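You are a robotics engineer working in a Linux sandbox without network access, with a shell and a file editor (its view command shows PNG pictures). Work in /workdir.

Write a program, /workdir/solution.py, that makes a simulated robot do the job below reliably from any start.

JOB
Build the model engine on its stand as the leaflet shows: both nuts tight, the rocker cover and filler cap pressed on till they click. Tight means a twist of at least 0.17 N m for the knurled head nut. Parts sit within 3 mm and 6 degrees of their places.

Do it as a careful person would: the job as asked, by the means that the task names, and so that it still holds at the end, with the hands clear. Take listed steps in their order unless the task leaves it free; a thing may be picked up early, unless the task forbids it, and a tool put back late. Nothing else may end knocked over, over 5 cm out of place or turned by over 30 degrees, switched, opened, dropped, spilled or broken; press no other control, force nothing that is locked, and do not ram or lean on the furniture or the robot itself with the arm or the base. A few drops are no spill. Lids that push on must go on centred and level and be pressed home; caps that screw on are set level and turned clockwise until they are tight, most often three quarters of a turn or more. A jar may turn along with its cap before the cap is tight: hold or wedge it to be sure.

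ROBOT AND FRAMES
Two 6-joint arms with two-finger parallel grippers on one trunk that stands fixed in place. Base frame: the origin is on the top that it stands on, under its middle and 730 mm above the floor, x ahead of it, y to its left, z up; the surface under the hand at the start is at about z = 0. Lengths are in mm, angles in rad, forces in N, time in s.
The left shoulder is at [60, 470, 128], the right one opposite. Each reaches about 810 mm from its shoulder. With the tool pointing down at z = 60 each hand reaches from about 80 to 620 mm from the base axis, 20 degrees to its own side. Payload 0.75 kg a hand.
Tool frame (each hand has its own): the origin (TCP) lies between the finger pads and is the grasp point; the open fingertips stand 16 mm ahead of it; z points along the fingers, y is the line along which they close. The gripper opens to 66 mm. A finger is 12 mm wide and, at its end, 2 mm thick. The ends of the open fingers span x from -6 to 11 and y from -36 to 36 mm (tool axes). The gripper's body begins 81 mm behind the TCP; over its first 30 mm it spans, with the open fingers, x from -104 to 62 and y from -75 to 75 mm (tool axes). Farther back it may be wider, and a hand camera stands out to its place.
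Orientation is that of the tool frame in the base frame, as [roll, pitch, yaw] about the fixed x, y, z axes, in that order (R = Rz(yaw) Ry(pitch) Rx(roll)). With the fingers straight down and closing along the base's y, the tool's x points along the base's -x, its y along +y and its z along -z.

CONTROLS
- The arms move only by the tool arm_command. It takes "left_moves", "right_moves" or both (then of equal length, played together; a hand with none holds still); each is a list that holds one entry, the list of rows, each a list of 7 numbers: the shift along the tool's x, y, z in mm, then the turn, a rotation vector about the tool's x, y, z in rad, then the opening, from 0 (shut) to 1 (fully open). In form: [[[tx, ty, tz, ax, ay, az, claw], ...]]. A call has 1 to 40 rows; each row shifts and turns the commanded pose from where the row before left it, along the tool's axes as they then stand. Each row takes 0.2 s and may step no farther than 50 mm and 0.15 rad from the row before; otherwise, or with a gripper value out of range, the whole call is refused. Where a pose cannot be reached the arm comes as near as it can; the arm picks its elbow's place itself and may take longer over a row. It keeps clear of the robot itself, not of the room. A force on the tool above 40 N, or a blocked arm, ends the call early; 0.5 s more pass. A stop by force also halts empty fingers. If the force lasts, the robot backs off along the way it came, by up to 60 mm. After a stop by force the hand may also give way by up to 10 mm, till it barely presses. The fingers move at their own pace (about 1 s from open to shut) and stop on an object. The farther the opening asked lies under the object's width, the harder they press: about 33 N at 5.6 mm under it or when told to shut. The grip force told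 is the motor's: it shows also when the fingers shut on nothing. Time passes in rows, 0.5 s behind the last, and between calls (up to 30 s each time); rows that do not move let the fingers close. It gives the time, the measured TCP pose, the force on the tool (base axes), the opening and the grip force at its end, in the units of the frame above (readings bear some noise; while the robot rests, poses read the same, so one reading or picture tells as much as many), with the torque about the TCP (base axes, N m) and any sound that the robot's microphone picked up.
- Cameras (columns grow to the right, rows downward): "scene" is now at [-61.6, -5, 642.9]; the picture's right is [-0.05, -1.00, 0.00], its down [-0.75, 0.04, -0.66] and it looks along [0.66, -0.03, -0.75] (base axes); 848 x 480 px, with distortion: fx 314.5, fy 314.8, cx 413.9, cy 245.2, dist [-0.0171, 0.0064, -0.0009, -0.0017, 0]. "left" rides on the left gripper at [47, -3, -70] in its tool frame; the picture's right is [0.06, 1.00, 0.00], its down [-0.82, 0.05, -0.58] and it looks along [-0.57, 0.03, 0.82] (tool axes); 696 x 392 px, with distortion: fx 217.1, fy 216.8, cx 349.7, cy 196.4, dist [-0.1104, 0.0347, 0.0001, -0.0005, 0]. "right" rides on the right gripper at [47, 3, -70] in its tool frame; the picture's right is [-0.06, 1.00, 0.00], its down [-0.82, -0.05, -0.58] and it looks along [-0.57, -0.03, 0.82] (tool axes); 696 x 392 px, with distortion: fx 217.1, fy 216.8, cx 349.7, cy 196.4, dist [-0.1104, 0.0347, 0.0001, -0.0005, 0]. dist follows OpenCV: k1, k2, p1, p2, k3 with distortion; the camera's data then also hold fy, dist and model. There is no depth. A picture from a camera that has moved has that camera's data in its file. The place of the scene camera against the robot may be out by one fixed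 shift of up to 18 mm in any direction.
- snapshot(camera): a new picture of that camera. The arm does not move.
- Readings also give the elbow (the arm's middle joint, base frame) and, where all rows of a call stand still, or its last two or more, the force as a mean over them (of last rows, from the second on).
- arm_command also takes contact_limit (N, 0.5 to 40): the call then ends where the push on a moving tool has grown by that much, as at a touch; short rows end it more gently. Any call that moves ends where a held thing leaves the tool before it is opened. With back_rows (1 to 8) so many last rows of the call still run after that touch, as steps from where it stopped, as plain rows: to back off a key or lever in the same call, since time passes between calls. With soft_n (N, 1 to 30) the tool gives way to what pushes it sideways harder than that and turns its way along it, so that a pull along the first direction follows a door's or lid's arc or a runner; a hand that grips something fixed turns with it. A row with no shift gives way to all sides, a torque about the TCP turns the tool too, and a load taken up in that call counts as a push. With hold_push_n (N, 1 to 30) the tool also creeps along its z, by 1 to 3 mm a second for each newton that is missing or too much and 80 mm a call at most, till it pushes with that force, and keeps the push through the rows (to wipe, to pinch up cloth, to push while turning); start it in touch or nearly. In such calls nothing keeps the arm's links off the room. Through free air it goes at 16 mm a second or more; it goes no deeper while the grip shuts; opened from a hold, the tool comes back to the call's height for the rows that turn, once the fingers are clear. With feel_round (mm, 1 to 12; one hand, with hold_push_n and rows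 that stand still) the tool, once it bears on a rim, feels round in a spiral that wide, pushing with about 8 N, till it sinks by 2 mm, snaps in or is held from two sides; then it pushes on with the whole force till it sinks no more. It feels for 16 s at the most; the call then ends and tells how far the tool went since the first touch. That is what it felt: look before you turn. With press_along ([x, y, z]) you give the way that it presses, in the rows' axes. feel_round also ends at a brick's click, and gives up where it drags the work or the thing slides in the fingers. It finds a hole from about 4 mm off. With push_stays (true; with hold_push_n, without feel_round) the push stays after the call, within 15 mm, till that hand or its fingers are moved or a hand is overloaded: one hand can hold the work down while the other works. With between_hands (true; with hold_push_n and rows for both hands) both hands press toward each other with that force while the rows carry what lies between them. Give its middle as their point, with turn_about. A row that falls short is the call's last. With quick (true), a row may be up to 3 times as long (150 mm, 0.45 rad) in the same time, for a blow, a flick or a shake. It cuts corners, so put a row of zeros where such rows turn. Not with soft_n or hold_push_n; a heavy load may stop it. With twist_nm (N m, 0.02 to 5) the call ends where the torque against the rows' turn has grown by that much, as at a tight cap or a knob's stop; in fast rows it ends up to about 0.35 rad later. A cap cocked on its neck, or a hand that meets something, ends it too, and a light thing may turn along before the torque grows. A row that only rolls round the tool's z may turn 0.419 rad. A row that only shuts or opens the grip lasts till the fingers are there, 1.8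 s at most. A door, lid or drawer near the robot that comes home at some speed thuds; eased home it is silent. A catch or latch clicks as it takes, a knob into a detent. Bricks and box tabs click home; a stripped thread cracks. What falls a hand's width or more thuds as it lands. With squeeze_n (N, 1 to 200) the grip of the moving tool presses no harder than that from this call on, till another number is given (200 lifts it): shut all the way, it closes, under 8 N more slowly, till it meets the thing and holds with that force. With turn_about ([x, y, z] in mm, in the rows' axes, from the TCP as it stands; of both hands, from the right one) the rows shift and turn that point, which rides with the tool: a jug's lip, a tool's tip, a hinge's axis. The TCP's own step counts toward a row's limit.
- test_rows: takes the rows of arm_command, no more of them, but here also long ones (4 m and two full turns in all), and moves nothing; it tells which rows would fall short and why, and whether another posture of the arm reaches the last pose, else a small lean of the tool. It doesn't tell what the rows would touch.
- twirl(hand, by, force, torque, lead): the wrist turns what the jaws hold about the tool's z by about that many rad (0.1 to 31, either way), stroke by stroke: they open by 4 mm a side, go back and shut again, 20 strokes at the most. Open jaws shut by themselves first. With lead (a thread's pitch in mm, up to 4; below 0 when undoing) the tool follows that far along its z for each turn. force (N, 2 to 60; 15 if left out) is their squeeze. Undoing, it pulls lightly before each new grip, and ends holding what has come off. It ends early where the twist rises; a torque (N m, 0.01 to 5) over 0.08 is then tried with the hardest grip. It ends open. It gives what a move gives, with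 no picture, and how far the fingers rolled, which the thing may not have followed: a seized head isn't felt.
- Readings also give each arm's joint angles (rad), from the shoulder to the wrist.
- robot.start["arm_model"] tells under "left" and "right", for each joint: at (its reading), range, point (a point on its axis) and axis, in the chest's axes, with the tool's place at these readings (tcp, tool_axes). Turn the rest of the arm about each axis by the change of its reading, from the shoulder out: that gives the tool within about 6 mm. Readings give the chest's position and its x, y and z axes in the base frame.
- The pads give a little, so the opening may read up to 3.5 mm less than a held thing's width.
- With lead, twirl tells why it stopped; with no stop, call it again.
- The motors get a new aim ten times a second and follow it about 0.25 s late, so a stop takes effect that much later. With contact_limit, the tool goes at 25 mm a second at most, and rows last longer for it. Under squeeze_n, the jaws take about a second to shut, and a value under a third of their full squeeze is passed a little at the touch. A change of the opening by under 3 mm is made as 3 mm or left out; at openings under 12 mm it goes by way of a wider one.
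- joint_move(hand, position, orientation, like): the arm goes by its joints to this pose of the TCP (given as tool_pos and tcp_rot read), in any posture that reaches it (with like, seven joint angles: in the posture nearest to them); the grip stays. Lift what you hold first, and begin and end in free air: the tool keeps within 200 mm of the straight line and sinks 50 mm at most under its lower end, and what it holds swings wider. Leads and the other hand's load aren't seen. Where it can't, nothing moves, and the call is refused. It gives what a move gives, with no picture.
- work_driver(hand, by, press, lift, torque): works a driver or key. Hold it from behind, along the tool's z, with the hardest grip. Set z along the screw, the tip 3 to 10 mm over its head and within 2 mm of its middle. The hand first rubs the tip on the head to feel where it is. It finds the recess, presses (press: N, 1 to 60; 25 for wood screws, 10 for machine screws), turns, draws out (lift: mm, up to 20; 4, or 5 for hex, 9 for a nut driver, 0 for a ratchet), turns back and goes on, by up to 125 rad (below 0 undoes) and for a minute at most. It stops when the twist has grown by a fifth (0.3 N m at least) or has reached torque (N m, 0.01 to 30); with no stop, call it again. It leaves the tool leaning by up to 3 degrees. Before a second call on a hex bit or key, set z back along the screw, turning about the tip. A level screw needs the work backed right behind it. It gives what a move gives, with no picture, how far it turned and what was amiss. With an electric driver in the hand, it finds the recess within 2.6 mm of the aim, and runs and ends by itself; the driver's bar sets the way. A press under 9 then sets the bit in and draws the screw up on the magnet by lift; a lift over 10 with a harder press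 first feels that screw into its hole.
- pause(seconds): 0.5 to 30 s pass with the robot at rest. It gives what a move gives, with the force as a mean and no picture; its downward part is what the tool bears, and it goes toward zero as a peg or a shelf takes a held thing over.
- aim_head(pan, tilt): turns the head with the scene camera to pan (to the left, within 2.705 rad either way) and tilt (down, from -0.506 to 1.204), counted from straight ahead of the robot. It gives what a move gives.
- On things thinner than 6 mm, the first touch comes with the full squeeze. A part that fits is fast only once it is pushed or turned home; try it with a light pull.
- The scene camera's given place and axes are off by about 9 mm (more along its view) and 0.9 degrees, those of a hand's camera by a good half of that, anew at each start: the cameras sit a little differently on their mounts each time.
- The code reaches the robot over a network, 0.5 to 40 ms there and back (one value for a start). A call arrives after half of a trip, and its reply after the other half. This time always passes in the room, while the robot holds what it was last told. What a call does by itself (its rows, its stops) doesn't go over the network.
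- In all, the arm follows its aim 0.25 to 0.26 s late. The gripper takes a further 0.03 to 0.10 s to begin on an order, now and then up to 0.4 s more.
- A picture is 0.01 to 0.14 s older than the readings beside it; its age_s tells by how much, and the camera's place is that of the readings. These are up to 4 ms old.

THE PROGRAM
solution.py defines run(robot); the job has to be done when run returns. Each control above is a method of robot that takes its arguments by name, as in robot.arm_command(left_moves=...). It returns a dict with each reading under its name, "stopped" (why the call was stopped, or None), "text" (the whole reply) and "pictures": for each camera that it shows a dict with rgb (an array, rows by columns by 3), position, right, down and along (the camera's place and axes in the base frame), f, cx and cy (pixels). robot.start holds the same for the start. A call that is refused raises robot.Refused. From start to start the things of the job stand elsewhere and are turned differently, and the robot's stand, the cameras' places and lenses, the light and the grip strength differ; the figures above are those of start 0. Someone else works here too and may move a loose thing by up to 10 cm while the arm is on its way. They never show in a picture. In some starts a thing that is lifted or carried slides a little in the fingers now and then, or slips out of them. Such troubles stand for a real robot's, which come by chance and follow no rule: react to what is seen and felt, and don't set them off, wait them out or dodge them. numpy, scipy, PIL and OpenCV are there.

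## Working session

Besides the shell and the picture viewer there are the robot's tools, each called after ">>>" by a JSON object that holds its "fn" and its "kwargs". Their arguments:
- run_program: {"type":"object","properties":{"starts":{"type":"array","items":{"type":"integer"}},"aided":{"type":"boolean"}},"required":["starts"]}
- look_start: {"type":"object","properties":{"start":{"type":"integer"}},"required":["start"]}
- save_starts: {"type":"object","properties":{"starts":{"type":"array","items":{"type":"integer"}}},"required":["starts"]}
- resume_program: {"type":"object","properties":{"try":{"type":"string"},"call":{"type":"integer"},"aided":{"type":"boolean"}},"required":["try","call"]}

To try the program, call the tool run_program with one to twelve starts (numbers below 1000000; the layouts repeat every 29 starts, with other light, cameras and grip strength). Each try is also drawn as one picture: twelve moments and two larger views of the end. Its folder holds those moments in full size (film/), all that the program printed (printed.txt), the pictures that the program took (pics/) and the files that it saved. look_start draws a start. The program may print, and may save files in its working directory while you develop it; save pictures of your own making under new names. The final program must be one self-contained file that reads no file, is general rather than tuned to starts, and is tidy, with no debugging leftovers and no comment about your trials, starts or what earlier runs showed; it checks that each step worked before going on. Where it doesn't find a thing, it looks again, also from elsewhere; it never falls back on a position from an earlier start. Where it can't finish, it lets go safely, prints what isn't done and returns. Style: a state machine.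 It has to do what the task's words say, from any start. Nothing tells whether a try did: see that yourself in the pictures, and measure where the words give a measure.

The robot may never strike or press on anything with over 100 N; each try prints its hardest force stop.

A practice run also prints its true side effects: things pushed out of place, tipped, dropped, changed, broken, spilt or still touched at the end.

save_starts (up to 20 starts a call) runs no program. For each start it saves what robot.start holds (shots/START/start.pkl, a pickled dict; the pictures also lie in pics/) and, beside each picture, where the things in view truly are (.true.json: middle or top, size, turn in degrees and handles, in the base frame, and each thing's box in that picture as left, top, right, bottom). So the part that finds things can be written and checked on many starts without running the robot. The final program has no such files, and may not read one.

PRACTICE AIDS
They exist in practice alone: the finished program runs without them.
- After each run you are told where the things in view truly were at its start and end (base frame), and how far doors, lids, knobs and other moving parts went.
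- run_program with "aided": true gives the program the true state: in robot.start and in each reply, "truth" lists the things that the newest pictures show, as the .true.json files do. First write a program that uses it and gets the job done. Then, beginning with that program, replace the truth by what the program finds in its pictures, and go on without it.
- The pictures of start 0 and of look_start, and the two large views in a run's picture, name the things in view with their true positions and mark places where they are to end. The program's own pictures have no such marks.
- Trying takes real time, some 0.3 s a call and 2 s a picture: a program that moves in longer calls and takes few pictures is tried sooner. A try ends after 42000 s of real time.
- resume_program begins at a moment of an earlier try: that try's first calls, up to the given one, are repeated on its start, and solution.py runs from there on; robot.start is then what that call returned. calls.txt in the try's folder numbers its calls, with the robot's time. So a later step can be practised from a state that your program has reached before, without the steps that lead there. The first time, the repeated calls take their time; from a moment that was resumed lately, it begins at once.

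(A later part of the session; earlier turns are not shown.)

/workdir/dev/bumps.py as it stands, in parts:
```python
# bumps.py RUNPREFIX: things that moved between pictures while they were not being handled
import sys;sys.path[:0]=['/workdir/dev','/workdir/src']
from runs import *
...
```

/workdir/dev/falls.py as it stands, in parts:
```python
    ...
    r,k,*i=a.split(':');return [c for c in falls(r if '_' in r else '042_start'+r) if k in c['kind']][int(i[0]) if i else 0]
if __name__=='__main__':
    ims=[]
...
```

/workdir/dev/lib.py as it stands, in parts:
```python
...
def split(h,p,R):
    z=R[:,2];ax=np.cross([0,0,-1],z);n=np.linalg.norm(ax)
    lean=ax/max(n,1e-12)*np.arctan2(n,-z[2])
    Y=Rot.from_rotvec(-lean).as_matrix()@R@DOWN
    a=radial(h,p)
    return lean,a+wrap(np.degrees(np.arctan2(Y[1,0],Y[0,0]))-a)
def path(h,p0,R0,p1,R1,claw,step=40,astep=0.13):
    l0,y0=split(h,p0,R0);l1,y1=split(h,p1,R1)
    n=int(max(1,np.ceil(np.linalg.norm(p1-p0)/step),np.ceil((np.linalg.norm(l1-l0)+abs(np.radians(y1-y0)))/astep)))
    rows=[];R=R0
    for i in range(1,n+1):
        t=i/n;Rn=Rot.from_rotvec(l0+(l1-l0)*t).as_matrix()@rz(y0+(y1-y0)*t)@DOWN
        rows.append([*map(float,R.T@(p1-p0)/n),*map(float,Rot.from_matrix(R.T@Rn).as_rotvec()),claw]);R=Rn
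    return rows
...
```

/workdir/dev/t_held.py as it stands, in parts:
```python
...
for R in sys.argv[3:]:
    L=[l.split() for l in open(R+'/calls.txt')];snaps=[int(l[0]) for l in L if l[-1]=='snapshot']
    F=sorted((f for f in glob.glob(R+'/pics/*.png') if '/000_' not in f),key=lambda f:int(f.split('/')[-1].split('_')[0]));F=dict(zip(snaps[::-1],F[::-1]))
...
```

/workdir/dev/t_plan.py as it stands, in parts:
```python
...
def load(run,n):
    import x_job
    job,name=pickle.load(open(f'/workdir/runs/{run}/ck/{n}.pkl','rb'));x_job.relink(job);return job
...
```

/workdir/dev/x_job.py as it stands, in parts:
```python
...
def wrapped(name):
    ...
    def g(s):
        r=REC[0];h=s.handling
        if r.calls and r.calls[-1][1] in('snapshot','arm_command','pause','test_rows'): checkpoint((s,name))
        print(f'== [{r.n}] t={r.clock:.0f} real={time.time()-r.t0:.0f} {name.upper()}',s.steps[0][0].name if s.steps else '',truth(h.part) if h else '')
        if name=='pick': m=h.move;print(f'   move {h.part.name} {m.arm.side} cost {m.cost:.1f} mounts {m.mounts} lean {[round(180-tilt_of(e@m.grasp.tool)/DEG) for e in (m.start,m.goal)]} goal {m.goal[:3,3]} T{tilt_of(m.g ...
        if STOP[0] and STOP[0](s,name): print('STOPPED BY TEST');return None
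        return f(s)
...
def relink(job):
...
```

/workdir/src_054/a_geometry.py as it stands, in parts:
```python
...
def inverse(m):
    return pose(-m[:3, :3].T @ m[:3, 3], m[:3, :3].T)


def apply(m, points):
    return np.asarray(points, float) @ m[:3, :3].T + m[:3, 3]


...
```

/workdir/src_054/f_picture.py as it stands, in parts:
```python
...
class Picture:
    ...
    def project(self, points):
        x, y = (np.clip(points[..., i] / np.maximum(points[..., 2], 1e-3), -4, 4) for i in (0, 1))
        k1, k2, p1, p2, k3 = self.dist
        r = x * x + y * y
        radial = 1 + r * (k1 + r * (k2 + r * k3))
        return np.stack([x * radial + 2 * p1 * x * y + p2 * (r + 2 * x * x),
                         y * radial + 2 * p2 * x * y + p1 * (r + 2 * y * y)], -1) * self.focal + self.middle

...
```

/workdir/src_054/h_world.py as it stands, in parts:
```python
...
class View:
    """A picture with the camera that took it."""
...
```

>>> {"fn": "run_program", "kwargs": {"starts": [349,352,356,357,360,363,365,370,371,372,373,374], "aided": true}}

```text
start 349: the program ran to its end; ended at 318 s after 187 calls; force stops 0; side effects: none; picture: runs/056_start349/film.png
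truly, at the start (base frame, mm): engine display stand middle [362.0, -39.0, 70.0], turned -90.0 degrees; model engine block middle [477.0, 165.0, 30.0], turned -90.0 degrees; model piston middle [538.0, 208.0, 12.0], turned 149.0 degrees; model piston middle [246.0, 354.0, 10.0], turned 3.0 degrees; model piston middle [462.0, 353.0, 10.0], turned 179.0 degrees; model piston middle [206.0, 103.0, 21.0], turned -42.0 degrees; model head gasket middle [392.0, 165.0, 19.0], turned -90.0 degrees; model cylinder head middle [461.0, -252.0, 28.0], turned -90.0 degrees; model air cleaner middle [353.0, -255.0, 18.0], turned 146.0 degrees; model exhaust stack middle [335.0, -387.0, 39.0], turned -18.0 degrees; model radiator core middle [452.0, 283.0, 54.0], turned -90.0 degrees; model oil filter middle [288.0, 197.0, 26.0], turned 82.0 degrees; knurled head nut middle [242.0, -359.0, 16.0], turned 175.0 degrees; knurled head nut middle [380.0, -359.0, 16.0], turned -161.0 degrees; model rocker cover middle [234.0, -62.0, 21.0], turned -122.0 degrees; model filler cap middle [500.0, -445.0, 7.0], turned -148.0 degrees
truly, at the end (base frame, mm): engine display stand middle [362.0, -39.0, 70.0], turned -90.0 degrees; model engine block middle [362.0, -48.0, 74.0], turned 90.0 degrees; model piston middle [538.0, 208.0, 12.0], turned 149.0 degrees; model piston middle [246.0, 354.0, 10.0], turned 3.0 degrees; model piston middle [462.0, 353.0, 10.0], turned 179.0 degrees; model piston middle [206.0, 103.0, 21.0], turned -42.0 degrees; model head gasket middle [392.0, 165.0, 19.0], turned -90.0 degrees; model cylinder head middle [482.0, -52.0, 23.0], turned -94.0 degrees; model air cleaner middle [353.0, -255.0, 18.0], turned 146.0 degrees; model exhaust stack middle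 [335.0, -387.0, 39.0], turned -18.0 degrees; model radiator core middle [289.0, 53.0, 50.0], turned -85.0 degrees; model oil filter middle [288.0, 197.0, 26.0], turned 82.0 degrees; knurled head nut middle [242.0, -359.0, 16.0], turned 175.0 degrees; knurled head nut middle [380.0, -359.0, 16.0], turned -161.0 degrees; model rocker cover middle [359.0, -44.0, 107.0], turned -89.0 degrees; model filler cap middle [500.0, -445.0, 7.0], turned -148.0 degrees
FELL head 0.98 stand-local [  7. 122.  14.] [-9.0, 54.0] T 170
FELL radiator 0.87 stand-local [-99. -70.  42.] [8.0, 92.0] T 111
FELL rocker cover 1000 stand-local [-1. -1. 98.] [95.0, 119.0] T 0

start 352: the program ran to its end; ended at 319 s after 201 calls; force stops 0; side effects: none; picture: runs/056_start352/film.png
truly, at the start (base frame, mm): engine display stand middle [352.0, -36.0, 70.0], turned -89.0 degrees; model engine block middle [462.0, 103.0, 30.0], turned -102.0 degrees; model piston middle [540.0, 292.0, 12.0], turned -35.0 degrees; model piston middle [202.0, -86.0, 21.0], turned 20.0 degrees; model piston middle [259.0, 329.0, 21.0], turned -45.0 degrees; model piston middle [505.0, 253.0, 21.0], turned 89.0 degrees; model head gasket middle [380.0, 168.0, 19.0], turned -89.0 degrees; model cylinder head middle [453.0, -248.0, 28.0], turned -89.0 degrees; model air cleaner middle [425.0, -430.0, 16.0], turned 118.0 degrees; model exhaust stack middle [296.0, -247.0, 39.0], turned -60.0 degrees; model radiator core middle [438.0, 286.0, 54.0], turned -89.0 degrees; model oil filter middle [206.0, 268.0, 26.0], turned 94.0 degrees; knurled head nut middle [225.0, 2.0, 16.0], turned 129.0 degrees; knurled head nut middle [204.0, 80.0, 16.0], turned -25.0 degrees; model rocker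 cover middle [205.0, -304.0, 21.0], turned 104.0 degrees; model filler cap middle [358.0, -244.0, 16.0], turned -55.0 degrees
truly, at the end (base frame, mm): engine display stand middle [352.0, -37.0, 70.0], turned -90.0 degrees; model engine block middle [352.0, -45.0, 74.0], turned -90.0 degrees; model piston middle [540.0, 292.0, 12.0], turned -35.0 degrees; model piston middle [202.0, -86.0, 21.0], turned 20.0 degrees; model piston middle [259.0, 329.0, 21.0], turned -45.0 degrees; model piston middle [505.0, 253.0, 21.0], turned 89.0 degrees; model head gasket middle [379.0, 168.0, 21.0], turned -89.0 degrees; model cylinder head middle [480.0, -74.0, 21.0], turned -95.0 degrees; model air cleaner middle [425.0, -430.0, 16.0], turned 118.0 degrees; model exhaust stack middle [296.0, -247.0, 39.0], turned -60.0 degrees; model radiator core middle [351.0, 137.0, 25.0], turned 1.0 degrees; model oil filter middle [206.0, 268.0, 26.0], turned 94.0 degrees; knurled head nut middle [225.0, 2.0, 16.0], turned 129.0 degrees; knurled head nut middle [204.0, 80.0, 16.0], turned -25.0 degrees; model rocker cover middle [349.0, -31.0, 100.0], turned 49.0 degrees; model filler cap middle [358.0, -244.0, 16.0], turned -55.0 degrees
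FELL head 0.83 stand-local [ 32. 129.  12.] [-8.0, 49.0] T 168
FELL radiator 0.87 stand-local [-180.    3.   16.] [8.0, 41.0] T 99
FELL rocker cover 1000 stand-local [-12.  -1.  91.] [88.0, 112.0] T 180

start 356: the program ran to its end; ended at 347 s after 206 calls; force stops 0; side effects: none; picture: runs/056_start356/film.png
truly, at the start (base frame, mm): engine display stand middle [362.0, -39.0, 70.0], turned -90.0 degrees; model engine block middle [467.0, 125.0, 30.0], turned 85.0 degrees; model piston middle [403.0, 349.0, 12.0], turned 107.0 degrees; model piston middle [203.0, 161.0, 21.0], turned 36.0 degrees; model piston middle [465.0, 324.0, 21.0], turned 96.0 degrees; model piston middle [219.0, 260.0, 21.0], turned -129.0 degrees; model head gasket middle [392.0, 165.0, 19.0], turned -90.0 degrees; model cylinder head middle [461.0, -252.0, 28.0], turned -90.0 degrees; model air cleaner middle [236.0, -68.0, 18.0], turned 119.0 degrees; model exhaust stack middle [248.0, -338.0, 39.0], turned -129.0 degrees; model radiator core middle [452.0, 283.0, 54.0], turned -90.0 degrees; model oil filter middle [549.0, 289.0, 10.0], turned 103.0 degrees; knurled head nut middle [407.0, -351.0, 16.0], turned 11.0 degrees; knurled head nut middle [347.0, -220.0, 16.0], turned -17.0 degrees; model rocker cover middle [286.0, -394.0, 21.0], turned 2.0 degrees; model filler cap middle [455.0, -360.0, 16.0], turned 136.0 degrees
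truly, at the end (base frame, mm): engine display stand middle [362.0, -39.0, 70.0], turned -90.0 degrees; model engine block middle [361.0, -47.0, 74.0], turned 90.0 degrees; model piston middle [469.0, 359.0, 12.0], turned 108.0 degrees; model piston middle [203.0, 161.0, 21.0], turned 36.0 degrees; model piston middle [465.0, 324.0, 21.0], turned 96.0 degrees; model piston middle [219.0, 260.0, 21.0], turned -129.0 degrees; model head gasket middle [393.0, 166.0, 19.0], turned -91.0 degrees; model cylinder head middle [484.0, -87.0, 23.0], turned -104.0 degrees; model air cleaner middle [236.0, -68.0, 18.0], turned 119.0 degrees; model exhaust stack middle [248.0, -338.0, 39.0], turned -129.0 degrees; model radiator core middle [433.0, 67.0, 26.0], turned -174.0 degrees; model oil filter middle [549.0, 289.0, 10.0], turned 103.0 degrees; knurled head nut middle [407.0, -351.0, 16.0], turned 11.0 degrees; knurled head nut middle [347.0, -220.0, 16.0], turned -17.0 degrees; model rocker cover middle [425.0, -133.0, 28.0], turned -112.0 degrees; model filler cap middle [455.0, -360.0, 16.0], turned 136.0 degrees
FELL head 0.83 stand-local [ 47. 126.  17.] [-8.0, 61.0] T 168
FELL radiator 0.7 stand-local [-112.   69.   17.] [9.0, 43.0] T 90
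FELL rocker cover 0.93 stand-local [88. 61. 19.] [9.0, 48.0] T 33

start 357: the program ran to its end; ended at 295 s after 170 calls; force stops 0; side effects: none; picture: runs/056_start357/film.png
truly, at the start (base frame, mm): engine display stand middle [362.0, -39.0, 70.0], turned -90.0 degrees; model engine block middle [477.0, 165.0, 30.0], turned -90.0 degrees; model piston middle [279.0, 264.0, 21.0], turned -113.0 degrees; model piston middle [406.0, 360.0, 10.0], turned -177.0 degrees; model piston middle [177.0, 125.0, 10.0], turned 82.0 degrees; model piston middle [277.0, 40.0, 21.0], turned 155.0 degrees; model head gasket middle [392.0, 165.0, 19.0], turned -90.0 degrees; model cylinder head middle [461.0, -252.0, 28.0], turned -90.0 degrees; model air cleaner middle [365.0, -426.0, 18.0], turned 12.0 degrees; model exhaust stack middle [415.0, -423.0, 39.0], turned 21.0 degrees; model radiator core middle [452.0, 283.0, 54.0], turned -90.0 degrees; model oil filter middle [291.0, 211.0, 26.0], turned 175.0 degrees; knurled head nut middle [225.0, 21.0, 16.0], turned -80.0 degrees; knurled head nut middle [487.0, -416.0, 16.0], turned 138.0 degrees; model rocker cover middle [258.0, -331.0, 21.0], turned 41.0 degrees; model filler cap middle [275.0, -63.0, 16.0], turned -123.0 degrees
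truly, at the end (base frame, mm): engine display stand middle [362.0, -39.0, 70.0], turned -90.0 degrees; model engine block middle [462.0, -73.0, 35.0], turned 91.0 degrees; model piston middle [279.0, 264.0, 21.0], turned -113.0 degrees; model piston middle [406.0, 360.0, 10.0], turned -177.0 degrees; model piston middle [177.0, 125.0, 10.0], turned 82.0 degrees; model piston middle [277.0, 40.0, 21.0], turned 155.0 degrees; model head gasket middle [392.0, 165.0, 19.0], turned -90.0 degrees; model cylinder head middle [304.0, -58.0, 53.0], turned -101.0 degrees; model air cleaner middle [365.0, -426.0, 18.0], turned 12.0 degrees; model exhaust stack middle [415.0, -423.0, 39.0], turned 21.0 degrees; model radiator core middle [498.0, 157.0, 36.0], turned -92.0 degrees; model oil filter middle [291.0, 211.0, 26.0], turned 175.0 degrees; knurled head nut middle [225.0, 21.0, 16.0], turned -80.0 degrees; knurled head nut middle [487.0, -416.0, 16.0], turned 138.0 degrees; model rocker cover middle [321.0, -252.0, 21.0], turned 54.0 degrees; model filler cap middle [244.0, -26.0, 16.0], turned 169.0 degrees
FELL block 0.83 stand-local [28. 99. 26.] [9.0, 61.0] T 90
FELL radiator 0.58 stand-local [-202.  135.   27.] [8.0, 65.0] T 91
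FELL rocker cover 0.43 stand-local [207. -42.  12.] [9.0, 33.0] T 0
FELL head 957 stand-local [ 13. -59.  44.] [-1.0, 107.0] T 35

start 360: the program ran to its end; ended at 270 s after 151 calls; force stops 0; side effects: none; picture: runs/056_start360/film.png
truly, at the start (base frame, mm): engine display stand middle [362.0, -39.0, 70.0], turned -90.0 degrees; model engine block middle [477.0, 165.0, 30.0], turned -90.0 degrees; model piston middle [305.0, 117.0, 21.0], turned 11.0 degrees; model piston middle [177.0, 23.0, 10.0], turned 90.0 degrees; model piston middle [274.0, 351.0, 12.0], turned -11.0 degrees; model piston middle [263.0, 225.0, 21.0], turned -23.0 degrees; model head gasket middle [392.0, 165.0, 19.0], turned -90.0 degrees; model cylinder head middle [461.0, -252.0, 28.0], turned -90.0 degrees; model air cleaner middle [361.0, -432.0, 16.0], turned 13.0 degrees; model exhaust stack middle [305.0, -350.0, 39.0], turned 24.0 degrees; model radiator core middle [452.0, 283.0, 54.0], turned -90.0 degrees; model oil filter middle [254.0, -30.0, 26.0], turned 171.0 degrees; knurled head nut middle [274.0, 44.0, 16.0], turned 0.0 degrees; knurled head nut middle [209.0, -73.0, 16.0], turned -118.0 degrees; model rocker cover middle [445.0, -383.0, 21.0], turned -150.0 degrees; model filler cap middle [286.0, -408.0, 16.0], turned 92.0 degrees
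truly, at the end (base frame, mm): engine display stand middle [362.0, -39.0, 70.0], turned -90.0 degrees; model engine block middle [474.0, -28.0, 35.0], turned 95.0 degrees; model piston middle [305.0, 117.0, 21.0], turned 11.0 degrees; model piston middle [177.0, 23.0, 10.0], turned 90.0 degrees; model piston middle [274.0, 351.0, 12.0], turned -11.0 degrees; model piston middle [263.0, 225.0, 21.0], turned -23.0 degrees; model head gasket middle [392.0, 165.0, 19.0], turned -90.0 degrees; model cylinder head middle [365.0, -44.0, 149.0], turned -91.0 degrees; model air cleaner middle [361.0, -432.0, 16.0], turned 13.0 degrees; model exhaust stack middle [305.0, -350.0, 39.0], turned 24.0 degrees; model radiator core middle [352.0, 91.0, 35.0], turned 90.0 degrees; model oil filter middle [254.0, -30.0, 26.0], turned 171.0 degrees; knurled head nut middle [274.0, 44.0, 16.0], turned 0.0 degrees; knurled head nut middle [209.0, -73.0, 16.0], turned -118.0 degrees; model rocker cover middle [473.0, -355.0, 21.0], turned -150.0 degrees; model filler cap middle [286.0, -408.0, 16.0], turned 92.0 degrees
FELL block 1042 stand-local [-14. 110.  26.] [9.0, 61.0] T 90
FELL radiator 1000 stand-local [-134.  -11.   26.] [19.0, 52.0] T 102
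FELL head 973 stand-local [  1.   1. 140.] [130.0, 168.0] T 0

start 363: the program ran to its end; ended at 280 s after 164 calls; force stops 0; side effects: none; picture: runs/056_start363/film.png
truly, at the start (base frame, mm): engine display stand middle [356.0, -42.0, 70.0], turned -90.0 degrees; model engine block middle [471.0, 162.0, 30.0], turned -90.0 degrees; model piston middle [233.0, 288.0, 21.0], turned 110.0 degrees; model piston middle [236.0, 205.0, 21.0], turned -80.0 degrees; model piston middle [288.0, 287.0, 21.0], turned 154.0 degrees; model piston middle [222.0, 67.0, 21.0], turned -40.0 degrees; model head gasket middle [386.0, 162.0, 19.0], turned -90.0 degrees; model cylinder head middle [455.0, -255.0, 28.0], turned -90.0 degrees; model air cleaner middle [462.0, -383.0, 18.0], turned -73.0 degrees; model exhaust stack middle [370.0, -303.0, 39.0], turned 48.0 degrees; model radiator core middle [447.0, 280.0, 54.0], turned -90.0 degrees; model oil filter middle [538.0, 352.0, 17.0], turned 69.0 degrees; knurled head nut middle [224.0, -41.0, 16.0], turned -8.0 degrees; knurled head nut middle [261.0, -83.0, 16.0], turned -116.0 degrees; model rocker cover middle [245.0, -323.0, 21.0], turned 84.0 degrees; model filler cap middle [327.0, -308.0, 16.0], turned -7.0 degrees
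truly, at the end (base frame, mm): engine display stand middle [356.0, -42.0, 70.0], turned -90.0 degrees; model engine block middle [505.0, -56.0, 30.0], turned 90.0 degrees; model piston middle [233.0, 288.0, 21.0], turned 110.0 degrees; model piston middle [236.0, 205.0, 21.0], turned -80.0 degrees; model piston middle [288.0, 287.0, 21.0], turned 154.0 degrees; model piston middle [222.0, 67.0, 21.0], turned -40.0 degrees; model head gasket middle [386.0, 162.0, 19.0], turned -90.0 degrees; model cylinder head middle [282.0, -84.0, 30.0], turned -91.0 degrees; model air cleaner middle [462.0, -383.0, 18.0], turned -73.0 degrees; model exhaust stack middle [370.0, -303.0, 39.0], turned 48.0 degrees; model radiator core middle [469.0, 52.0, 16.0], turned -171.0 degrees; model oil filter middle [538.0, 352.0, 17.0], turned 69.0 degrees; knurled head nut middle [224.0, -41.0, 16.0], turned -8.0 degrees; model rocker cover middle [287.0, -266.0, 21.0], turned 84.0 degrees; model filler cap middle [327.0, -308.0, 16.0], turned -7.0 degrees; silicone tub middle [647.0, 443.0, 50.0], turned -76.0 degrees
FELL block 1045 stand-local [  7. 150.  21.] [9.0, 51.0] T 0
FELL radiator 0.82 stand-local [-102.  114.    7.] [9.0, 23.0] T 90
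FELL rocker cover 0.44 stand-local [217. -67.  12.] [9.0, 33.0] T 0
FELL head 974 stand-local [ 34. -72.  21.] [4.0, 56.0] T 175

start 365: the program ran to its end; ended at 301 s after 203 calls; force stops 0; side effects: none; picture: runs/056_start365/film.png
truly, at the start (base frame, mm): engine display stand middle [346.0, -30.0, 70.0], turned -92.0 degrees; model engine block middle [468.0, 170.0, 30.0], turned -92.0 degrees; model piston middle [342.0, 306.0, 21.0], turned 32.0 degrees; model piston middle [370.0, 370.0, 10.0], turned -5.0 degrees; model piston middle [289.0, 335.0, 21.0], turned -77.0 degrees; model piston middle [260.0, 127.0, 21.0], turned -171.0 degrees; model head gasket middle [383.0, 173.0, 19.0], turned -92.0 degrees; model cylinder head middle [438.0, -246.0, 28.0], turned -92.0 degrees; model air cleaner middle [310.0, -360.0, 18.0], turned 86.0 degrees; model exhaust stack middle [349.0, -417.0, 39.0], turned 67.0 degrees; model radiator core middle [447.0, 289.0, 54.0], turned -92.0 degrees; model oil filter middle [243.0, 73.0, 26.0], turned -164.0 degrees; knurled head nut middle [199.0, -303.0, 16.0], turned 3.0 degrees; knurled head nut middle [429.0, -375.0, 16.0], turned 12.0 degrees; model rocker cover middle [227.0, -34.0, 21.0], turned -15.0 degrees; model filler cap middle [311.0, -267.0, 16.0], turned 48.0 degrees
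truly, at the end (base frame, mm): engine display stand middle [346.0, -30.0, 70.0], turned -92.0 degrees; model engine block middle [346.0, -39.0, 74.0], turned 88.0 degrees; model piston middle [342.0, 306.0, 21.0], turned 32.0 degrees; model piston middle [370.0, 370.0, 10.0], turned -5.0 degrees; model piston middle [289.0, 335.0, 21.0], turned -77.0 degrees; model piston middle [260.0, 127.0, 21.0], turned -171.0 degrees; model head gasket middle [383.0, 173.0, 19.0], turned -92.0 degrees; model cylinder head middle [462.0, -37.0, 23.0], turned -95.0 degrees; model air cleaner middle [310.0, -360.0, 18.0], turned 86.0 degrees; model exhaust stack middle [349.0, -417.0, 39.0], turned 67.0 degrees; model radiator core middle [265.0, 39.0, 46.0], turned -61.0 degrees; model oil filter middle [243.0, 73.0, 26.0], turned -164.0 degrees; knurled head nut middle [199.0, -303.0, 16.0], turned 3.0 degrees; knurled head nut middle [429.0, -375.0, 16.0], turned 12.0 degrees; model rocker cover middle [261.0, -24.0, 30.0], turned 42.0 degrees; model filler cap middle [311.0, -267.0, 16.0], turned 48.0 degrees
FELL head 1029 stand-local [-13. 115.  14.] [-9.0, 54.0] T 170
FELL radiator 0.93 stand-local [-78. -86.  37.] [8.0, 84.0] T 103
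FELL rocker cover 0.5 stand-local [-17. -86.  21.] [9.0, 52.0] T 14

start 370: the program ran to its end; ended at 248 s after 192 calls; force stops 0; side effects: none; picture: runs/056_start370/film.png
truly, at the start (base frame, mm): engine display stand middle [280.0, -39.0, 70.0], turned -22.0 degrees; model engine block middle [458.0, 161.0, 30.0], turned -88.0 degrees; model piston middle [411.0, 320.0, 21.0], turned 145.0 degrees; model piston middle [346.0, 293.0, 21.0], turned 3.0 degrees; model piston middle [236.0, 267.0, 21.0], turned -137.0 degrees; model piston middle [246.0, 96.0, 21.0], turned -65.0 degrees; model head gasket middle [373.0, 159.0, 19.0], turned -88.0 degrees; model cylinder head middle [455.0, -256.0, 28.0], turned -88.0 degrees; model air cleaner middle [505.0, -368.0, 18.0], turned -154.0 degrees; model exhaust stack middle [350.0, -277.0, 39.0], turned 97.0 degrees; model radiator core middle [430.0, 278.0, 54.0], turned -88.0 degrees; model oil filter middle [266.0, 352.0, 17.0], turned -85.0 degrees; knurled head nut middle [284.0, -280.0, 16.0], turned -111.0 degrees; knurled head nut middle [189.0, -314.0, 10.0], turned -69.0 degrees; model rocker cover middle [334.0, -431.0, 21.0], turned 157.0 degrees; model filler cap middle [300.0, -351.0, 16.0], turned 58.0 degrees
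truly, at the end (base frame, mm): engine display stand middle [280.0, -39.0, 70.0], turned -22.0 degrees; model engine block middle [287.0, -42.0, 74.0], turned 158.0 degrees; model piston middle [411.0, 320.0, 21.0], turned 145.0 degrees; model piston middle [346.0, 293.0, 21.0], turned 3.0 degrees; model piston middle [236.0, 267.0, 21.0], turned -137.0 degrees; model piston middle [246.0, 96.0, 21.0], turned -65.0 degrees; model head gasket middle [373.0, 159.0, 19.0], turned -88.0 degrees; model cylinder head middle [412.0, -204.0, 28.0], turned -89.0 degrees; model air cleaner middle [505.0, -368.0, 18.0], turned -154.0 degrees; model exhaust stack middle [350.0, -277.0, 39.0], turned 97.0 degrees; model radiator core middle [197.0, -5.0, 70.0], turned -22.0 degrees; model oil filter middle [266.0, 352.0, 17.0], turned -85.0 degrees; knurled head nut middle [284.0, -280.0, 16.0], turned -111.0 degrees; knurled head nut middle [189.0, -314.0, 10.0], turned -69.0 degrees; model rocker cover middle [376.0, -326.0, 21.0], turned 156.0 degrees; model filler cap middle [300.0, -351.0, 16.0], turned 58.0 degrees
FELL radiator 1000 stand-local [-94.   2.  61.] [25.0, 115.0] T 0
FELL rocker cover 0.42 stand-local [ 196. -225.   12.] [9.0, 33.0] T 0

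start 371: the program ran to its end; ended at 393 s after 252 calls; force stops 0; side effects: none; picture: runs/056_start371/film.png
truly, at the start (base frame, mm): engine display stand middle [288.0, -28.0, 70.0], turned 17.0 degrees; model engine block middle [477.0, 165.0, 30.0], turned -90.0 degrees; model piston middle [441.0, 332.0, 21.0], turned 116.0 degrees; model piston middle [258.0, 94.0, 21.0], turned 179.0 degrees; model piston middle [508.0, 267.0, 21.0], turned -147.0 degrees; model head gasket middle [392.0, 165.0, 19.0], turned -90.0 degrees; model cylinder head middle [461.0, -252.0, 28.0], turned -90.0 degrees; model air cleaner middle [214.0, -343.0, 18.0], turned -113.0 degrees; model exhaust stack middle [383.0, -252.0, 39.0], turned 49.0 degrees; model radiator core middle [452.0, 283.0, 54.0], turned -90.0 degrees; model oil filter middle [208.0, 164.0, 26.0], turned -113.0 degrees; knurled head nut middle [269.0, -141.0, 16.0], turned 92.0 degrees; knurled head nut middle [470.0, -400.0, 16.0], turned 117.0 degrees; model rocker cover middle [340.0, -387.0, 21.0], turned 16.0 degrees; model filler cap middle [490.0, -359.0, 16.0], turned -177.0 degrees; engine project board middle [362.0, -47.0, 12.0], turned -90.0 degrees
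truly, at the end (base frame, mm): engine display stand middle [288.0, -29.0, 70.0], turned 17.0 degrees; model engine block middle [297.0, -26.0, 74.0], turned -163.0 degrees; model piston middle [500.0, 317.0, 21.0], turned 53.0 degrees; model piston middle [441.0, 332.0, 21.0], turned 116.0 degrees; model piston middle [258.0, 94.0, 21.0], turned 180.0 degrees; model piston middle [508.0, 267.0, 21.0], turned -147.0 degrees; model head gasket middle [392.0, 165.0, 19.0], turned -90.0 degrees; model cylinder head middle [312.0, -85.0, 63.0], turned 12.0 degrees; model air cleaner middle [214.0, -343.0, 18.0], turned -113.0 degrees; model exhaust stack middle [384.0, -216.0, 18.0], turned 0.0 degrees; model radiator core middle [145.0, 66.0, 7.0], turned -95.0 degrees; model oil filter middle [208.0, 164.0, 26.0], turned -113.0 degrees; knurled head nut middle [269.0, -141.0, 16.0], turned 92.0 degrees; knurled head nut middle [470.0, -400.0, 16.0], turned 117.0 degrees; model rocker cover middle [409.0, -318.0, 21.0], turned 16.0 degrees; model filler cap middle [490.0, -359.0, 16.0], turned -177.0 degrees
FELL head 0.92 stand-local [ -4. -61.  55.] [-1.0, 127.0] T 63
FELL radiator 1000 stand-local [-115.  133.   -3.] [0.0, 14.0] T 90
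FELL rocker cover 0.39 stand-local [  15. -314.   13.] [9.0, 33.0] T 0

start 372: the program ran to its end; ended at 325 s after 173 calls; force stops 0; side effects: none; picture: runs/056_start372/film.png
truly, at the start (base frame, mm): engine display stand middle [300.0, -32.0, 70.0], turned 128.0 degrees; model engine block middle [475.0, 137.0, 30.0], turned 94.0 degrees; model piston middle [481.0, 236.0, 21.0], turned -15.0 degrees; model piston middle [485.0, 320.0, 21.0], turned -22.0 degrees; model piston middle [375.0, 285.0, 21.0], turned 40.0 degrees; model piston middle [306.0, 317.0, 21.0], turned -97.0 degrees; model head gasket middle [392.0, 165.0, 19.0], turned -90.0 degrees; model cylinder head middle [461.0, -252.0, 28.0], turned -90.0 degrees; model air cleaner middle [228.0, -331.0, 18.0], turned 44.0 degrees; model exhaust stack middle [333.0, -376.0, 39.0], turned -180.0 degrees; model radiator core middle [452.0, 283.0, 54.0], turned -90.0 degrees; model oil filter middle [206.0, 179.0, 26.0], turned 82.0 degrees; knurled head nut middle [311.0, -247.0, 16.0], turned 93.0 degrees; knurled head nut middle [424.0, -352.0, 16.0], turned -4.0 degrees; model rocker cover middle [378.0, -265.0, 21.0], turned -91.0 degrees; model filler cap middle [405.0, -437.0, 10.0], turned -4.0 degrees
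truly, at the end (base frame, mm): engine display stand middle [300.0, -32.0, 70.0], turned 128.0 degrees; model engine block middle [296.0, -26.0, 74.0], turned 128.0 degrees; model piston middle [481.0, 236.0, 21.0], turned -15.0 degrees; model piston middle [485.0, 320.0, 21.0], turned -22.0 degrees; model piston middle [375.0, 285.0, 21.0], turned 40.0 degrees; model piston middle [306.0, 317.0, 21.0], turned -97.0 degrees; model head gasket middle [392.0, 165.0, 19.0], turned -90.0 degrees; model cylinder head middle [170.0, -119.0, 18.0], turned 105.0 degrees; model air cleaner middle [228.0, -331.0, 18.0], turned 44.0 degrees; model exhaust stack middle [333.0, -376.0, 39.0], turned -180.0 degrees; model radiator core middle [394.0, 49.0, 37.0], turned -63.0 degrees; model oil filter middle [206.0, 179.0, 26.0], turned 82.0 degrees; knurled head nut middle [311.0, -247.0, 16.0], turned 93.0 degrees; knurled head nut middle [424.0, -352.0, 16.0], turned -4.0 degrees; model rocker cover middle [376.0, -264.0, 21.0], turned -91.0 degrees; model filler cap middle [405.0, -437.0, 10.0], turned -4.0 degrees
FELL block 1016 stand-local [-3. -3. 65.] [53.0, 95.0] T 0
FELL radiator 0.49 stand-local [  -5. -126.   29.] [9.0, 65.0] T 90
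FELL rocker cover 0.35 stand-local [-239.   82.   12.] [9.0, 33.0] T 0
FELL head 1025 stand-local [  2. 153.   9.] [-23.0, 58.0] T 162

start 373: the program ran to its end; ended at 336 s after 218 calls; force stops 0; side effects: none; picture: runs/056_start373/film.png
truly, at the start (base frame, mm): engine display stand middle [349.0, -21.0, 70.0], turned -91.0 degrees; model engine block middle [470.0, 180.0, 30.0], turned -91.0 degrees; model piston middle [269.0, 207.0, 21.0], turned -42.0 degrees; model piston middle [243.0, 38.0, 21.0], turned -80.0 degrees; model piston middle [235.0, -3.0, 21.0], turned 83.0 degrees; model piston middle [244.0, 80.0, 21.0], turned 17.0 degrees; model head gasket middle [385.0, 182.0, 19.0], turned -91.0 degrees; model cylinder head middle [443.0, -237.0, 28.0], turned -91.0 degrees; model air cleaner middle [301.0, -319.0, 18.0], turned -41.0 degrees; model exhaust stack middle [429.0, -330.0, 39.0], turned -24.0 degrees; model radiator core middle [448.0, 298.0, 54.0], turned -91.0 degrees; model oil filter middle [334.0, 334.0, 26.0], turned -57.0 degrees; knurled head nut middle [299.0, -444.0, 7.0], turned 114.0 degrees; knurled head nut middle [243.0, -346.0, 16.0], turned 168.0 degrees; model rocker cover middle [222.0, -68.0, 21.0], turned 163.0 degrees; model filler cap middle [309.0, -375.0, 16.0], turned -176.0 degrees
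truly, at the end (base frame, mm): engine display stand middle [349.0, -22.0, 70.0], turned -91.0 degrees; model engine block middle [349.0, -30.0, 74.0], turned 89.0 degrees; model piston middle [269.0, 207.0, 21.0], turned -42.0 degrees; model piston middle [243.0, 38.0, 21.0], turned -80.0 degrees; model piston middle [235.0, -4.0, 21.0], turned 83.0 degrees; model piston middle [244.0, 80.0, 21.0], turned 17.0 degrees; model head gasket middle [385.0, 182.0, 19.0], turned -91.0 degrees; model cylinder head middle [353.0, -31.0, 114.0], turned -91.0 degrees; model air cleaner middle [301.0, -319.0, 18.0], turned -41.0 degrees; model exhaust stack middle [429.0, -330.0, 39.0], turned -24.0 degrees; model radiator core middle [352.0, 67.0, 75.0], turned -91.0 degrees; model oil filter middle [334.0, 334.0, 26.0], turned -57.0 degrees; knurled head nut middle [299.0, -444.0, 7.0], turned 114.0 degrees; knurled head nut middle [243.0, -346.0, 16.0], turned 168.0 degrees; model rocker cover middle [349.0, -30.0, 128.0], turned 89.0 degrees; model filler cap middle [309.0, -375.0, 16.0], turned -176.0 degrees
FELL head 1004 stand-local [  1.   6. 105.] [95.0, 133.0] T 0
FELL radiator 1000 stand-local [-96.   4.  66.] [25.0, 125.0] T 13
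FELL rocker cover 1000 stand-local [  1.  -0. 118.] [116.0, 140.0] T 0

start 374: the program ran to its end; ended at 356 s after 224 calls; force stops 0; side effects: none; picture: runs/056_start374/film.png
truly, at the start (base frame, mm): engine display stand middle [362.0, -39.0, 70.0], turned -90.0 degrees; model engine block middle [463.0, 96.0, 30.0], turned 86.0 degrees; model piston middle [303.0, 182.0, 21.0], turned -160.0 degrees; model piston middle [243.0, 259.0, 21.0], turned -155.0 degrees; model piston middle [462.0, 225.0, 21.0], turned 145.0 degrees; model head gasket middle [392.0, 165.0, 19.0], turned -90.0 degrees; model cylinder head middle [461.0, -252.0, 28.0], turned -90.0 degrees; model air cleaner middle [271.0, -227.0, 18.0], turned 59.0 degrees; model exhaust stack middle [437.0, -425.0, 39.0], turned -2.0 degrees; model radiator core middle [452.0, 283.0, 54.0], turned -90.0 degrees; model oil filter middle [210.0, 171.0, 26.0], turned 34.0 degrees; knurled head nut middle [260.0, 116.0, 16.0], turned -149.0 degrees; knurled head nut middle [248.0, 3.0, 16.0], turned -48.0 degrees; model rocker cover middle [216.0, -343.0, 21.0], turned -48.0 degrees; model filler cap middle [373.0, -238.0, 16.0], turned 26.0 degrees; engine project board middle [362.0, -47.0, 12.0], turned -90.0 degrees
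truly, at the end (base frame, mm): engine display stand middle [363.0, -39.0, 70.0], turned -91.0 degrees; model engine block middle [363.0, -47.0, 74.0], turned 89.0 degrees; model piston middle [507.0, 300.0, 21.0], turned -83.0 degrees; model piston middle [303.0, 182.0, 21.0], turned -160.0 degrees; model piston middle [243.0, 259.0, 21.0], turned -155.0 degrees; model piston middle [462.0, 225.0, 21.0], turned 145.0 degrees; model head gasket middle [392.0, 169.0, 19.0], turned -87.0 degrees; model cylinder head middle [432.0, -153.0, 40.0], turned -97.0 degrees; model air cleaner middle [271.0, -227.0, 18.0], turned 59.0 degrees; model exhaust stack middle [437.0, -425.0, 39.0], turned -2.0 degrees; model radiator core middle [437.0, 60.0, 26.0], turned -172.0 degrees; model oil filter middle [210.0, 171.0, 26.0], turned 34.0 degrees; knurled head nut middle [260.0, 116.0, 16.0], turned -149.0 degrees; knurled head nut middle [248.0, 3.0, 16.0], turned -48.0 degrees; model rocker cover middle [340.0, -161.0, 21.0], turned 1.0 degrees; model filler cap middle [373.0, -238.0, 16.0], turned 26.0 degrees
FELL head 0.53 stand-local [107.  76.  31.] [0.0, 80.0] T 20
FELL radiator 0.86 stand-local [-107.   79.   17.] [9.0, 43.0] T 90
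FELL rocker cover 0.56 stand-local [115. -16.  12.] [9.0, 33.0] T 0
```

```bash
cd /workdir && cp sol_054.py solution.py
cat src/f_picture.py; sed -n 1,200p src/a_geometry.py | grep -A1 "^def " | grep -v "^--" | grep -E '^def|"""'
```

```text
from e_belief import *
# ----------------------------------------------------------------------------
# Pictures, and fitting a shape to one
# ----------------------------------------------------------------------------


def sample(image, pixels, how=cv2.INTER_LINEAR):
    return cv2.remap(image, np.asarray(pixels, np.float32), None, how, borderMode=cv2.BORDER_REPLICATE)


def contrast(change, inks):
    """How strongly a change of colour goes the way of each ink."""
    return np.where(inks == ANY, 0.8 * np.sqrt(np.einsum('...c,...c', change, change)),
                    1.7 * np.einsum('...c,...c', change, INKS[inks].astype(np.float32)))


class Picture:
    def __init__(self, data):
        self.rgb = cv2.GaussianBlur(np.asarray(data['rgb'], np.float32), (0, 0), 0.6)
        self.focal = np.array([data['f'], data.get('fy', data['f'])])
        self.middle = np.array([data['cx'], data['cy']])
        self.dist = np.array(data.get('dist', np.zeros(5)), float)
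        self.size = np.array(self.rgb.shape[1::-1])
        self.blocked = np.zeros(self.rgb.shape[:2], np.uint8)
        self.slopes = {}

    def project(self, points):
        x, y = (np.clip(points[..., i] / np.maximum(points[..., 2], 1e-3), -4, 4) for i in (0, 1))
        k1, k2, p1, p2, k3 = self.dist
        r = x * x + y * y
        radial = 1 + r * (k1 + r * (k2 + r * k3))
        return np.stack([x * radial + 2 * p1 * x * y + p2 * (r + 2 * x * x),
                         y * radial + 2 * p2 * x * y + p1 * (r + 2 * y * y)], -1) * self.focal + self.middle

    def rays(self, pixels):
        flat = (np.reshape(pixels, (-1, 1, 2)) - self.middle) / self.focal
        flat = cv2.undistortPointsIter(flat, np.eye(3), self.dist, None, None, (cv2.TERM_CRITERIA_COUNT, 30, 0))
        return np.c_[flat[:, 0], np.ones(len(flat))]

    def shows(self, points):
        """Which points of the camera's frame are in the picture and not behind the robot."""
        pixels = self.project(points)
        inside = (points[..., 2] > 10) & (pixels > 4).all(-1) & (pixels < self.size - 5).all(-1)
        column, row = pixels[inside].round().astype(int).T
        inside[inside] = self.blocked[row, column] == 0
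        return inside

    def paint(self, mask, corners, grow=0):
        """Marks where a convex piece shows."""
        corners = corners[corners[:, 2] > 1]
        if len(corners) > 2:
            hull = cv2.convexHull((8 * np.clip(self.project(corners), -3000, 3000)).round().astype(np.int32))
            cv2.fillConvexPoly(mask, hull, 1, shift=3)
            if grow:
                cv2.polylines(mask, [hull], True, 1, 2 * grow, shift=3)

    def slope(self, blur):
        if blur not in self.slopes:
            soft = cv2.GaussianBlur(np.sqrt(self.rgb), (0, 0), blur)
            self.slopes[blur] = [cv2.Sobel(soft, -1, 1 - i, i, scale=np.hypot(blur, 1) / 8) for i in (0, 1)]
        return self.slopes[blur]

    def edge_offsets(self, pixels, normals, inks, reach):
        """How far along each normal the likeliest edge lies, and how clear it is (0 to 1)."""
        steps = np.arange(-2 * np.ceil(reach + 1), 2 * np.ceil(reach + 1) + 1) / 2
        track = pixels[:, None] + normals[:, None] * steps[:, None]
        aside = normals[:, None, ::-1] * (1, -1)
        colour = sum(sample(self.rgb, track + k * aside, cv2.INTER_CUBIC) for k in (-1, 0, 1)) / 3
        fall = np.maximum(contrast(colour[:, :-2] - colour[:, 2:], inks[:, None]), 0)
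        before, at, after = fall[:, :-2], fall[:, 1:-1], fall[:, 2:]
        merit = np.sqrt(at) * np.exp(-0.5 * (steps[2:-2] / reach) ** 2) * ((at > before) & (at >= after))
        best = np.arange(len(pixels)), merit.argmax(1)
        between = (before - after)[best] / np.minimum((before - 2 * at + after)[best], -1e-6) / 4
        clear = np.clip((at[best] - 3) / (3 + 0.07 * colour.mean((1, 2))), 0, 1) * (merit[best] > 0)
        return steps[2:-2][best[1]] + np.clip(between, -0.5, 0.5), clear


class Outline:
    """A shape's visible edge points in a picture, and how they move with a twist of the shape."""

    def __init__(self, picture, shape, relative, others):
        eye = inverse(relative)[:3, 3]
        points, shown = shape.edges(eye)
        shown[shown] = ~shape.hides(points[shown] + unit(eye - points[shown]), eye, -0.7)
        self.facing = shown.sum()
        shown &= picture.shows(apply(relative, points))
        for other, placed, grow in others:
            into = inverse(placed)
            shown[shown] = ~other.hides(apply(into @ relative, points[shown] + 2 * unit(eye - points[shown])),
                                        into[:3, 3], grow)
        self.picture, self.points, self.rows = picture, points[shown], shape.rows[shown]
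        self.inks = self.rows[:, 13].astype(int)
        self.place(relative)

    def place(self, relative):
        seen = apply(relative, self.points)
        self.pixels = self.picture.project(seen)
        shift = (self.picture.project(seen + 0.01 * relative[:3, :3].T[:, None]) - self.pixels).transpose(1, 2, 0) * 100
        self.motion = np.concatenate([shift, cross(self.points[:, None], shift)], 2)
        self.normals = unit(np.einsum('nij,nj->ni', shift, self.rows[:, 3:6]))[:, ::-1] * (-1, 1)
        self.scale = self.picture.focal[0] / length(seen)

    def scores(self, pixels, pick, blur):
        """How well the picked points lie on edges of their kind, for many sets of pixels."""
        gx, gy = (sample(g, pixels) for g in self.picture.slope(blur))
        nx, ny = self.normals[pick].astype(np.float32).T[..., None]
        askew = gx * ny - gy * nx
        along = contrast(-gx * nx - gy * ny, self.inks[pick]) - 0.7 * np.sqrt(np.einsum('...c,...c', askew, askew))
        return np.clip(along / 0.8, 0, 1).mean(1)


def widened(doubt):
    return 1.5 * doubt + np.diag(spread(0.6, 0.4) ** 2)


class Fit:
    """A shape drawn onto the edges of a picture from a first guess, and held back by a prior."""

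    FEWEST = 14
    good = False

    def __init__(self, picture, shape, prior, doubt, guess, others, reaches):
        self.relative, self.share, self.count, self.surprise = guess, 0.0, 0, 0.0
        stiffness = np.linalg.inv(widened(doubt))
        for turn, reach in enumerate(reaches):
            if turn % 2 == 0:
                self.outline = outline = Outline(picture, shape, self.relative, others)
                self.count = len(outline.points)
                if self.count < self.FEWEST:
                    return
                edge = np.unique(outline.rows[:, 14], return_inverse=True)[1]
                noise = 0.3 ** 2 + np.bincount(edge)[edge] / 3 * (0.2 ** 2 + (0.1 * outline.scale) ** 2)
            outline.place(self.relative)
            offsets, clear = picture.edge_offsets(outline.pixels, outline.normals, outline.inks, reach)
            slope = np.einsum('ni,nij->nj', outline.normals, outline.motion)
            drift, step = twist_of(inverse(prior) @ self.relative), np.zeros(6)
            for tolerance in reach * np.array([1.0, 0.6, 0.5]):
                trust = clear / (1 + ((offsets - slope @ step) / tolerance) ** 2) ** 2 / noise
                self.weight, pull = slope.T @ (slope * trust[:, None]), slope.T @ (trust * offsets)
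                step = np.linalg.solve(self.weight + stiffness, pull - stiffness @ drift)
            self.relative = self.relative @ nudge(step)
        self.shift = twist_of(inverse(prior) @ self.relative)
        self.pull = (self.weight + stiffness) @ self.shift
        self.hits = clear * np.exp(-0.5 * ((offsets - slope @ step) / (0.55 + 0.1 * outline.scale)) ** 2)
        self.share = self.hits.mean()
        self.allow_for_flaws()
        change = np.linalg.solve(np.eye(6) + self.weight @ doubt, self.pull)
        self.surprise = np.sqrt(max(change @ doubt @ change, 0))

    def allow_for_flaws(self):
        """No shape is exact, so its pose is trusted only so far, and less where few of its edges agree."""
        middle = self.outline.points.mean(0)
        size = np.sqrt(((self.outline.points - middle) ** 2).sum(1).mean())
        slip = (0.05 + 0.1 / self.outline.scale.mean()) / max(self.share, 0.1)
        view = inverse(self.relative)[:3, 3] - middle
        root = adjoint(pose(middle)) @ np.c_[np.diag([1, 1, 1] + [2 / size] * 3), np.r_[0.7 * view / size, NIL]] * slip
        damping = np.linalg.inv(np.eye(6) + self.weight @ root @ root.T)
        self.weight, self.pull = damping @ self.weight, damping @ self.pull


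def best_fit(picture, shape, prior, doubt, others):
    """Tries a grid of poses over all that the prior allows, and refines the best few."""
    outline = Outline(picture, shape, prior, others)
    count = len(outline.points)
    if count < Fit.FEWEST:
        return Fit(picture, shape, prior, doubt, prior, others, (1.5,))
    sizes, axes = np.linalg.eigh(widened(doubt))
    root = axes * np.sqrt(np.maximum(sizes, 0))
    _, sway, modes = np.linalg.svd(outline.motion.reshape(-1, 6) @ root / np.sqrt(count), full_matrices=False)
    if sway[0] < 1.3:
        return Fit(picture, shape, prior, doubt, prior, others, (3, 2, 1.5))
    step = 1.5
    while np.prod(2 * np.round(2.7 * sway / step) + 1) > 6000:
        step *= 1.15
    levels = [np.arange(-n, n + 1) * step for n in np.round(2.7 * sway / step)]
    grid = lattice(*levels)
    grid = grid[length(grid / (sway + 1e-9)) < 3.4]
    twists = grid / (sway + 1e-9) @ modes @ root.T
    pick = np.unique(np.linspace(0, count - 1, 110).astype(int))
    moved = outline.points[pick] @ Rotation.from_rotvec(twists[:, 3:]).as_matrix().transpose(0, 2, 1)
    scores = outline.scores(picture.project(apply(prior, moved + twists[:, None, :3])), pick, max(1, round(step / 2.5)))
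    scores -= 0.003 * length(grid / (sway + 1e-9)) ** 2
    fits, top = [], scores.max()
    while not fits or (len(fits) < 3 and scores.max() > max(0.75 * top, 0)):
        best = scores.argmax()
        fits.append(Fit(picture, shape, prior, doubt, prior @ nudge(twists[best]), others,
                        (step + 2, step + 1, 3, 2, 1.5)))
        scores[length(grid - grid[best]) < 2.1 * step] = -1
    return max(fits, key=lambda fit: fit.share * min(1, fit.count / (0.7 * count)) - 0.003 * fit.surprise ** 2)
def rot(vector):
def rotvec(matrix):
def pose(place=NIL, axes=np.eye(3)):
def inverse(m):
def apply(m, points):
def nudge(twist):
    """The pose for a shift and a rotation vector."""
def twist_of(m):
def adjoint(m):
    """Carries a small twist from the inner frame of a pose to its outer frame."""
def cross(a, b):
def length(v):
def unit(v):
def bearing(v):
def swing(a, b):
    """The shortest rotation vector that takes direction a to direction b."""
def lattice(*levels):
def ring(count):
def spin(angle):
def blend(a, b, share):
    """The pose that far along the straight way from a to b."""
def tilt_of(m):
```

```bash
cd /workdir && cat > dev/fell.py <<'E'
# dataset of dropped parts (run 056)
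import sys,json,glob,pickle,time
sys.path[:0]=['/workdir/dev','/workdir/src']
import x_job,harness
from m_job import *
def pics(R):
    L=[l.split() for l in open(R+'/calls.txt')];snaps=[int(l[0]) for l in L if l[-1]=='snapshot']
    F=sorted((f for f in glob.glob(R+'/pics/[0-9]*.png') if '/000_' not in f),key=lambda f:int(f.split('/')[-1].split('_')[0]));return dict(zip(snaps[::-1],F[::-1]))
def cases(prefix='056'):
    for R in sorted(glob.glob(f'/workdir/runs/{prefix}_*')):
        S=pickle.load(open(R+'/fell.pkl','rb'))
        for name in dict.fromkeys(s[0] for s in S): yield R,name,[s[1] for s in S if s[0]==name],[s[2] for s in S if s[0]==name][0]
def data(R,n):
    f=pics(R)[n];d=json.load(open(f[:-3]+'json'));d['rgb']=cv2.imread(f)[...,::-1].copy();return d,f.split('_')[-1][:-4]
def view(R,n):
    job,_=pickle.load(open(f'{R}/ck/{n}.pkl','rb'));x_job.relink(job);w=job.world;d,cam=data(R,n)
    return View(w,w.scene if cam=='scene' else [a for a in w.arms if a.side==cam][0].camera,d),d
def crop(v,d,c,im=None,r=110,size=220):
    p=v.picture.project(apply(inverse(v.camera.world),np.array(c,float)));im=d['rgb'][...,::-1] if im is None else im
    return cv2.resize(cv2.getRectSubPix(np.ascontiguousarray(im),(2*r,2*r),tuple(map(float,p))),(size,size),interpolation=cv2.INTER_CUBIC)
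if __name__=='__main__':
    T=[]
    for R,name,ns,t in cases():
        if t['tilt']>8 and name in sys.argv[1:]:
            for n in ns[1:3]:
                v,d=view(R,n);im=crop(v,d,t['centre']);cv2.putText(im,f"{R[-3:]} {n} T{t['tilt']}",(2,12),0,.45,(0,255,255));T.append(im)
    T+=[T[0]*0]*(-len(T)%6);cv2.imwrite('/tmp/a.png',np.vstack([np.hstack(T[i:i+6]) for i in range(0,len(T),6)]))
E
OMP_NUM_THREADS=1 python3 dev/fell.py head block
```

```text
(no output)
```

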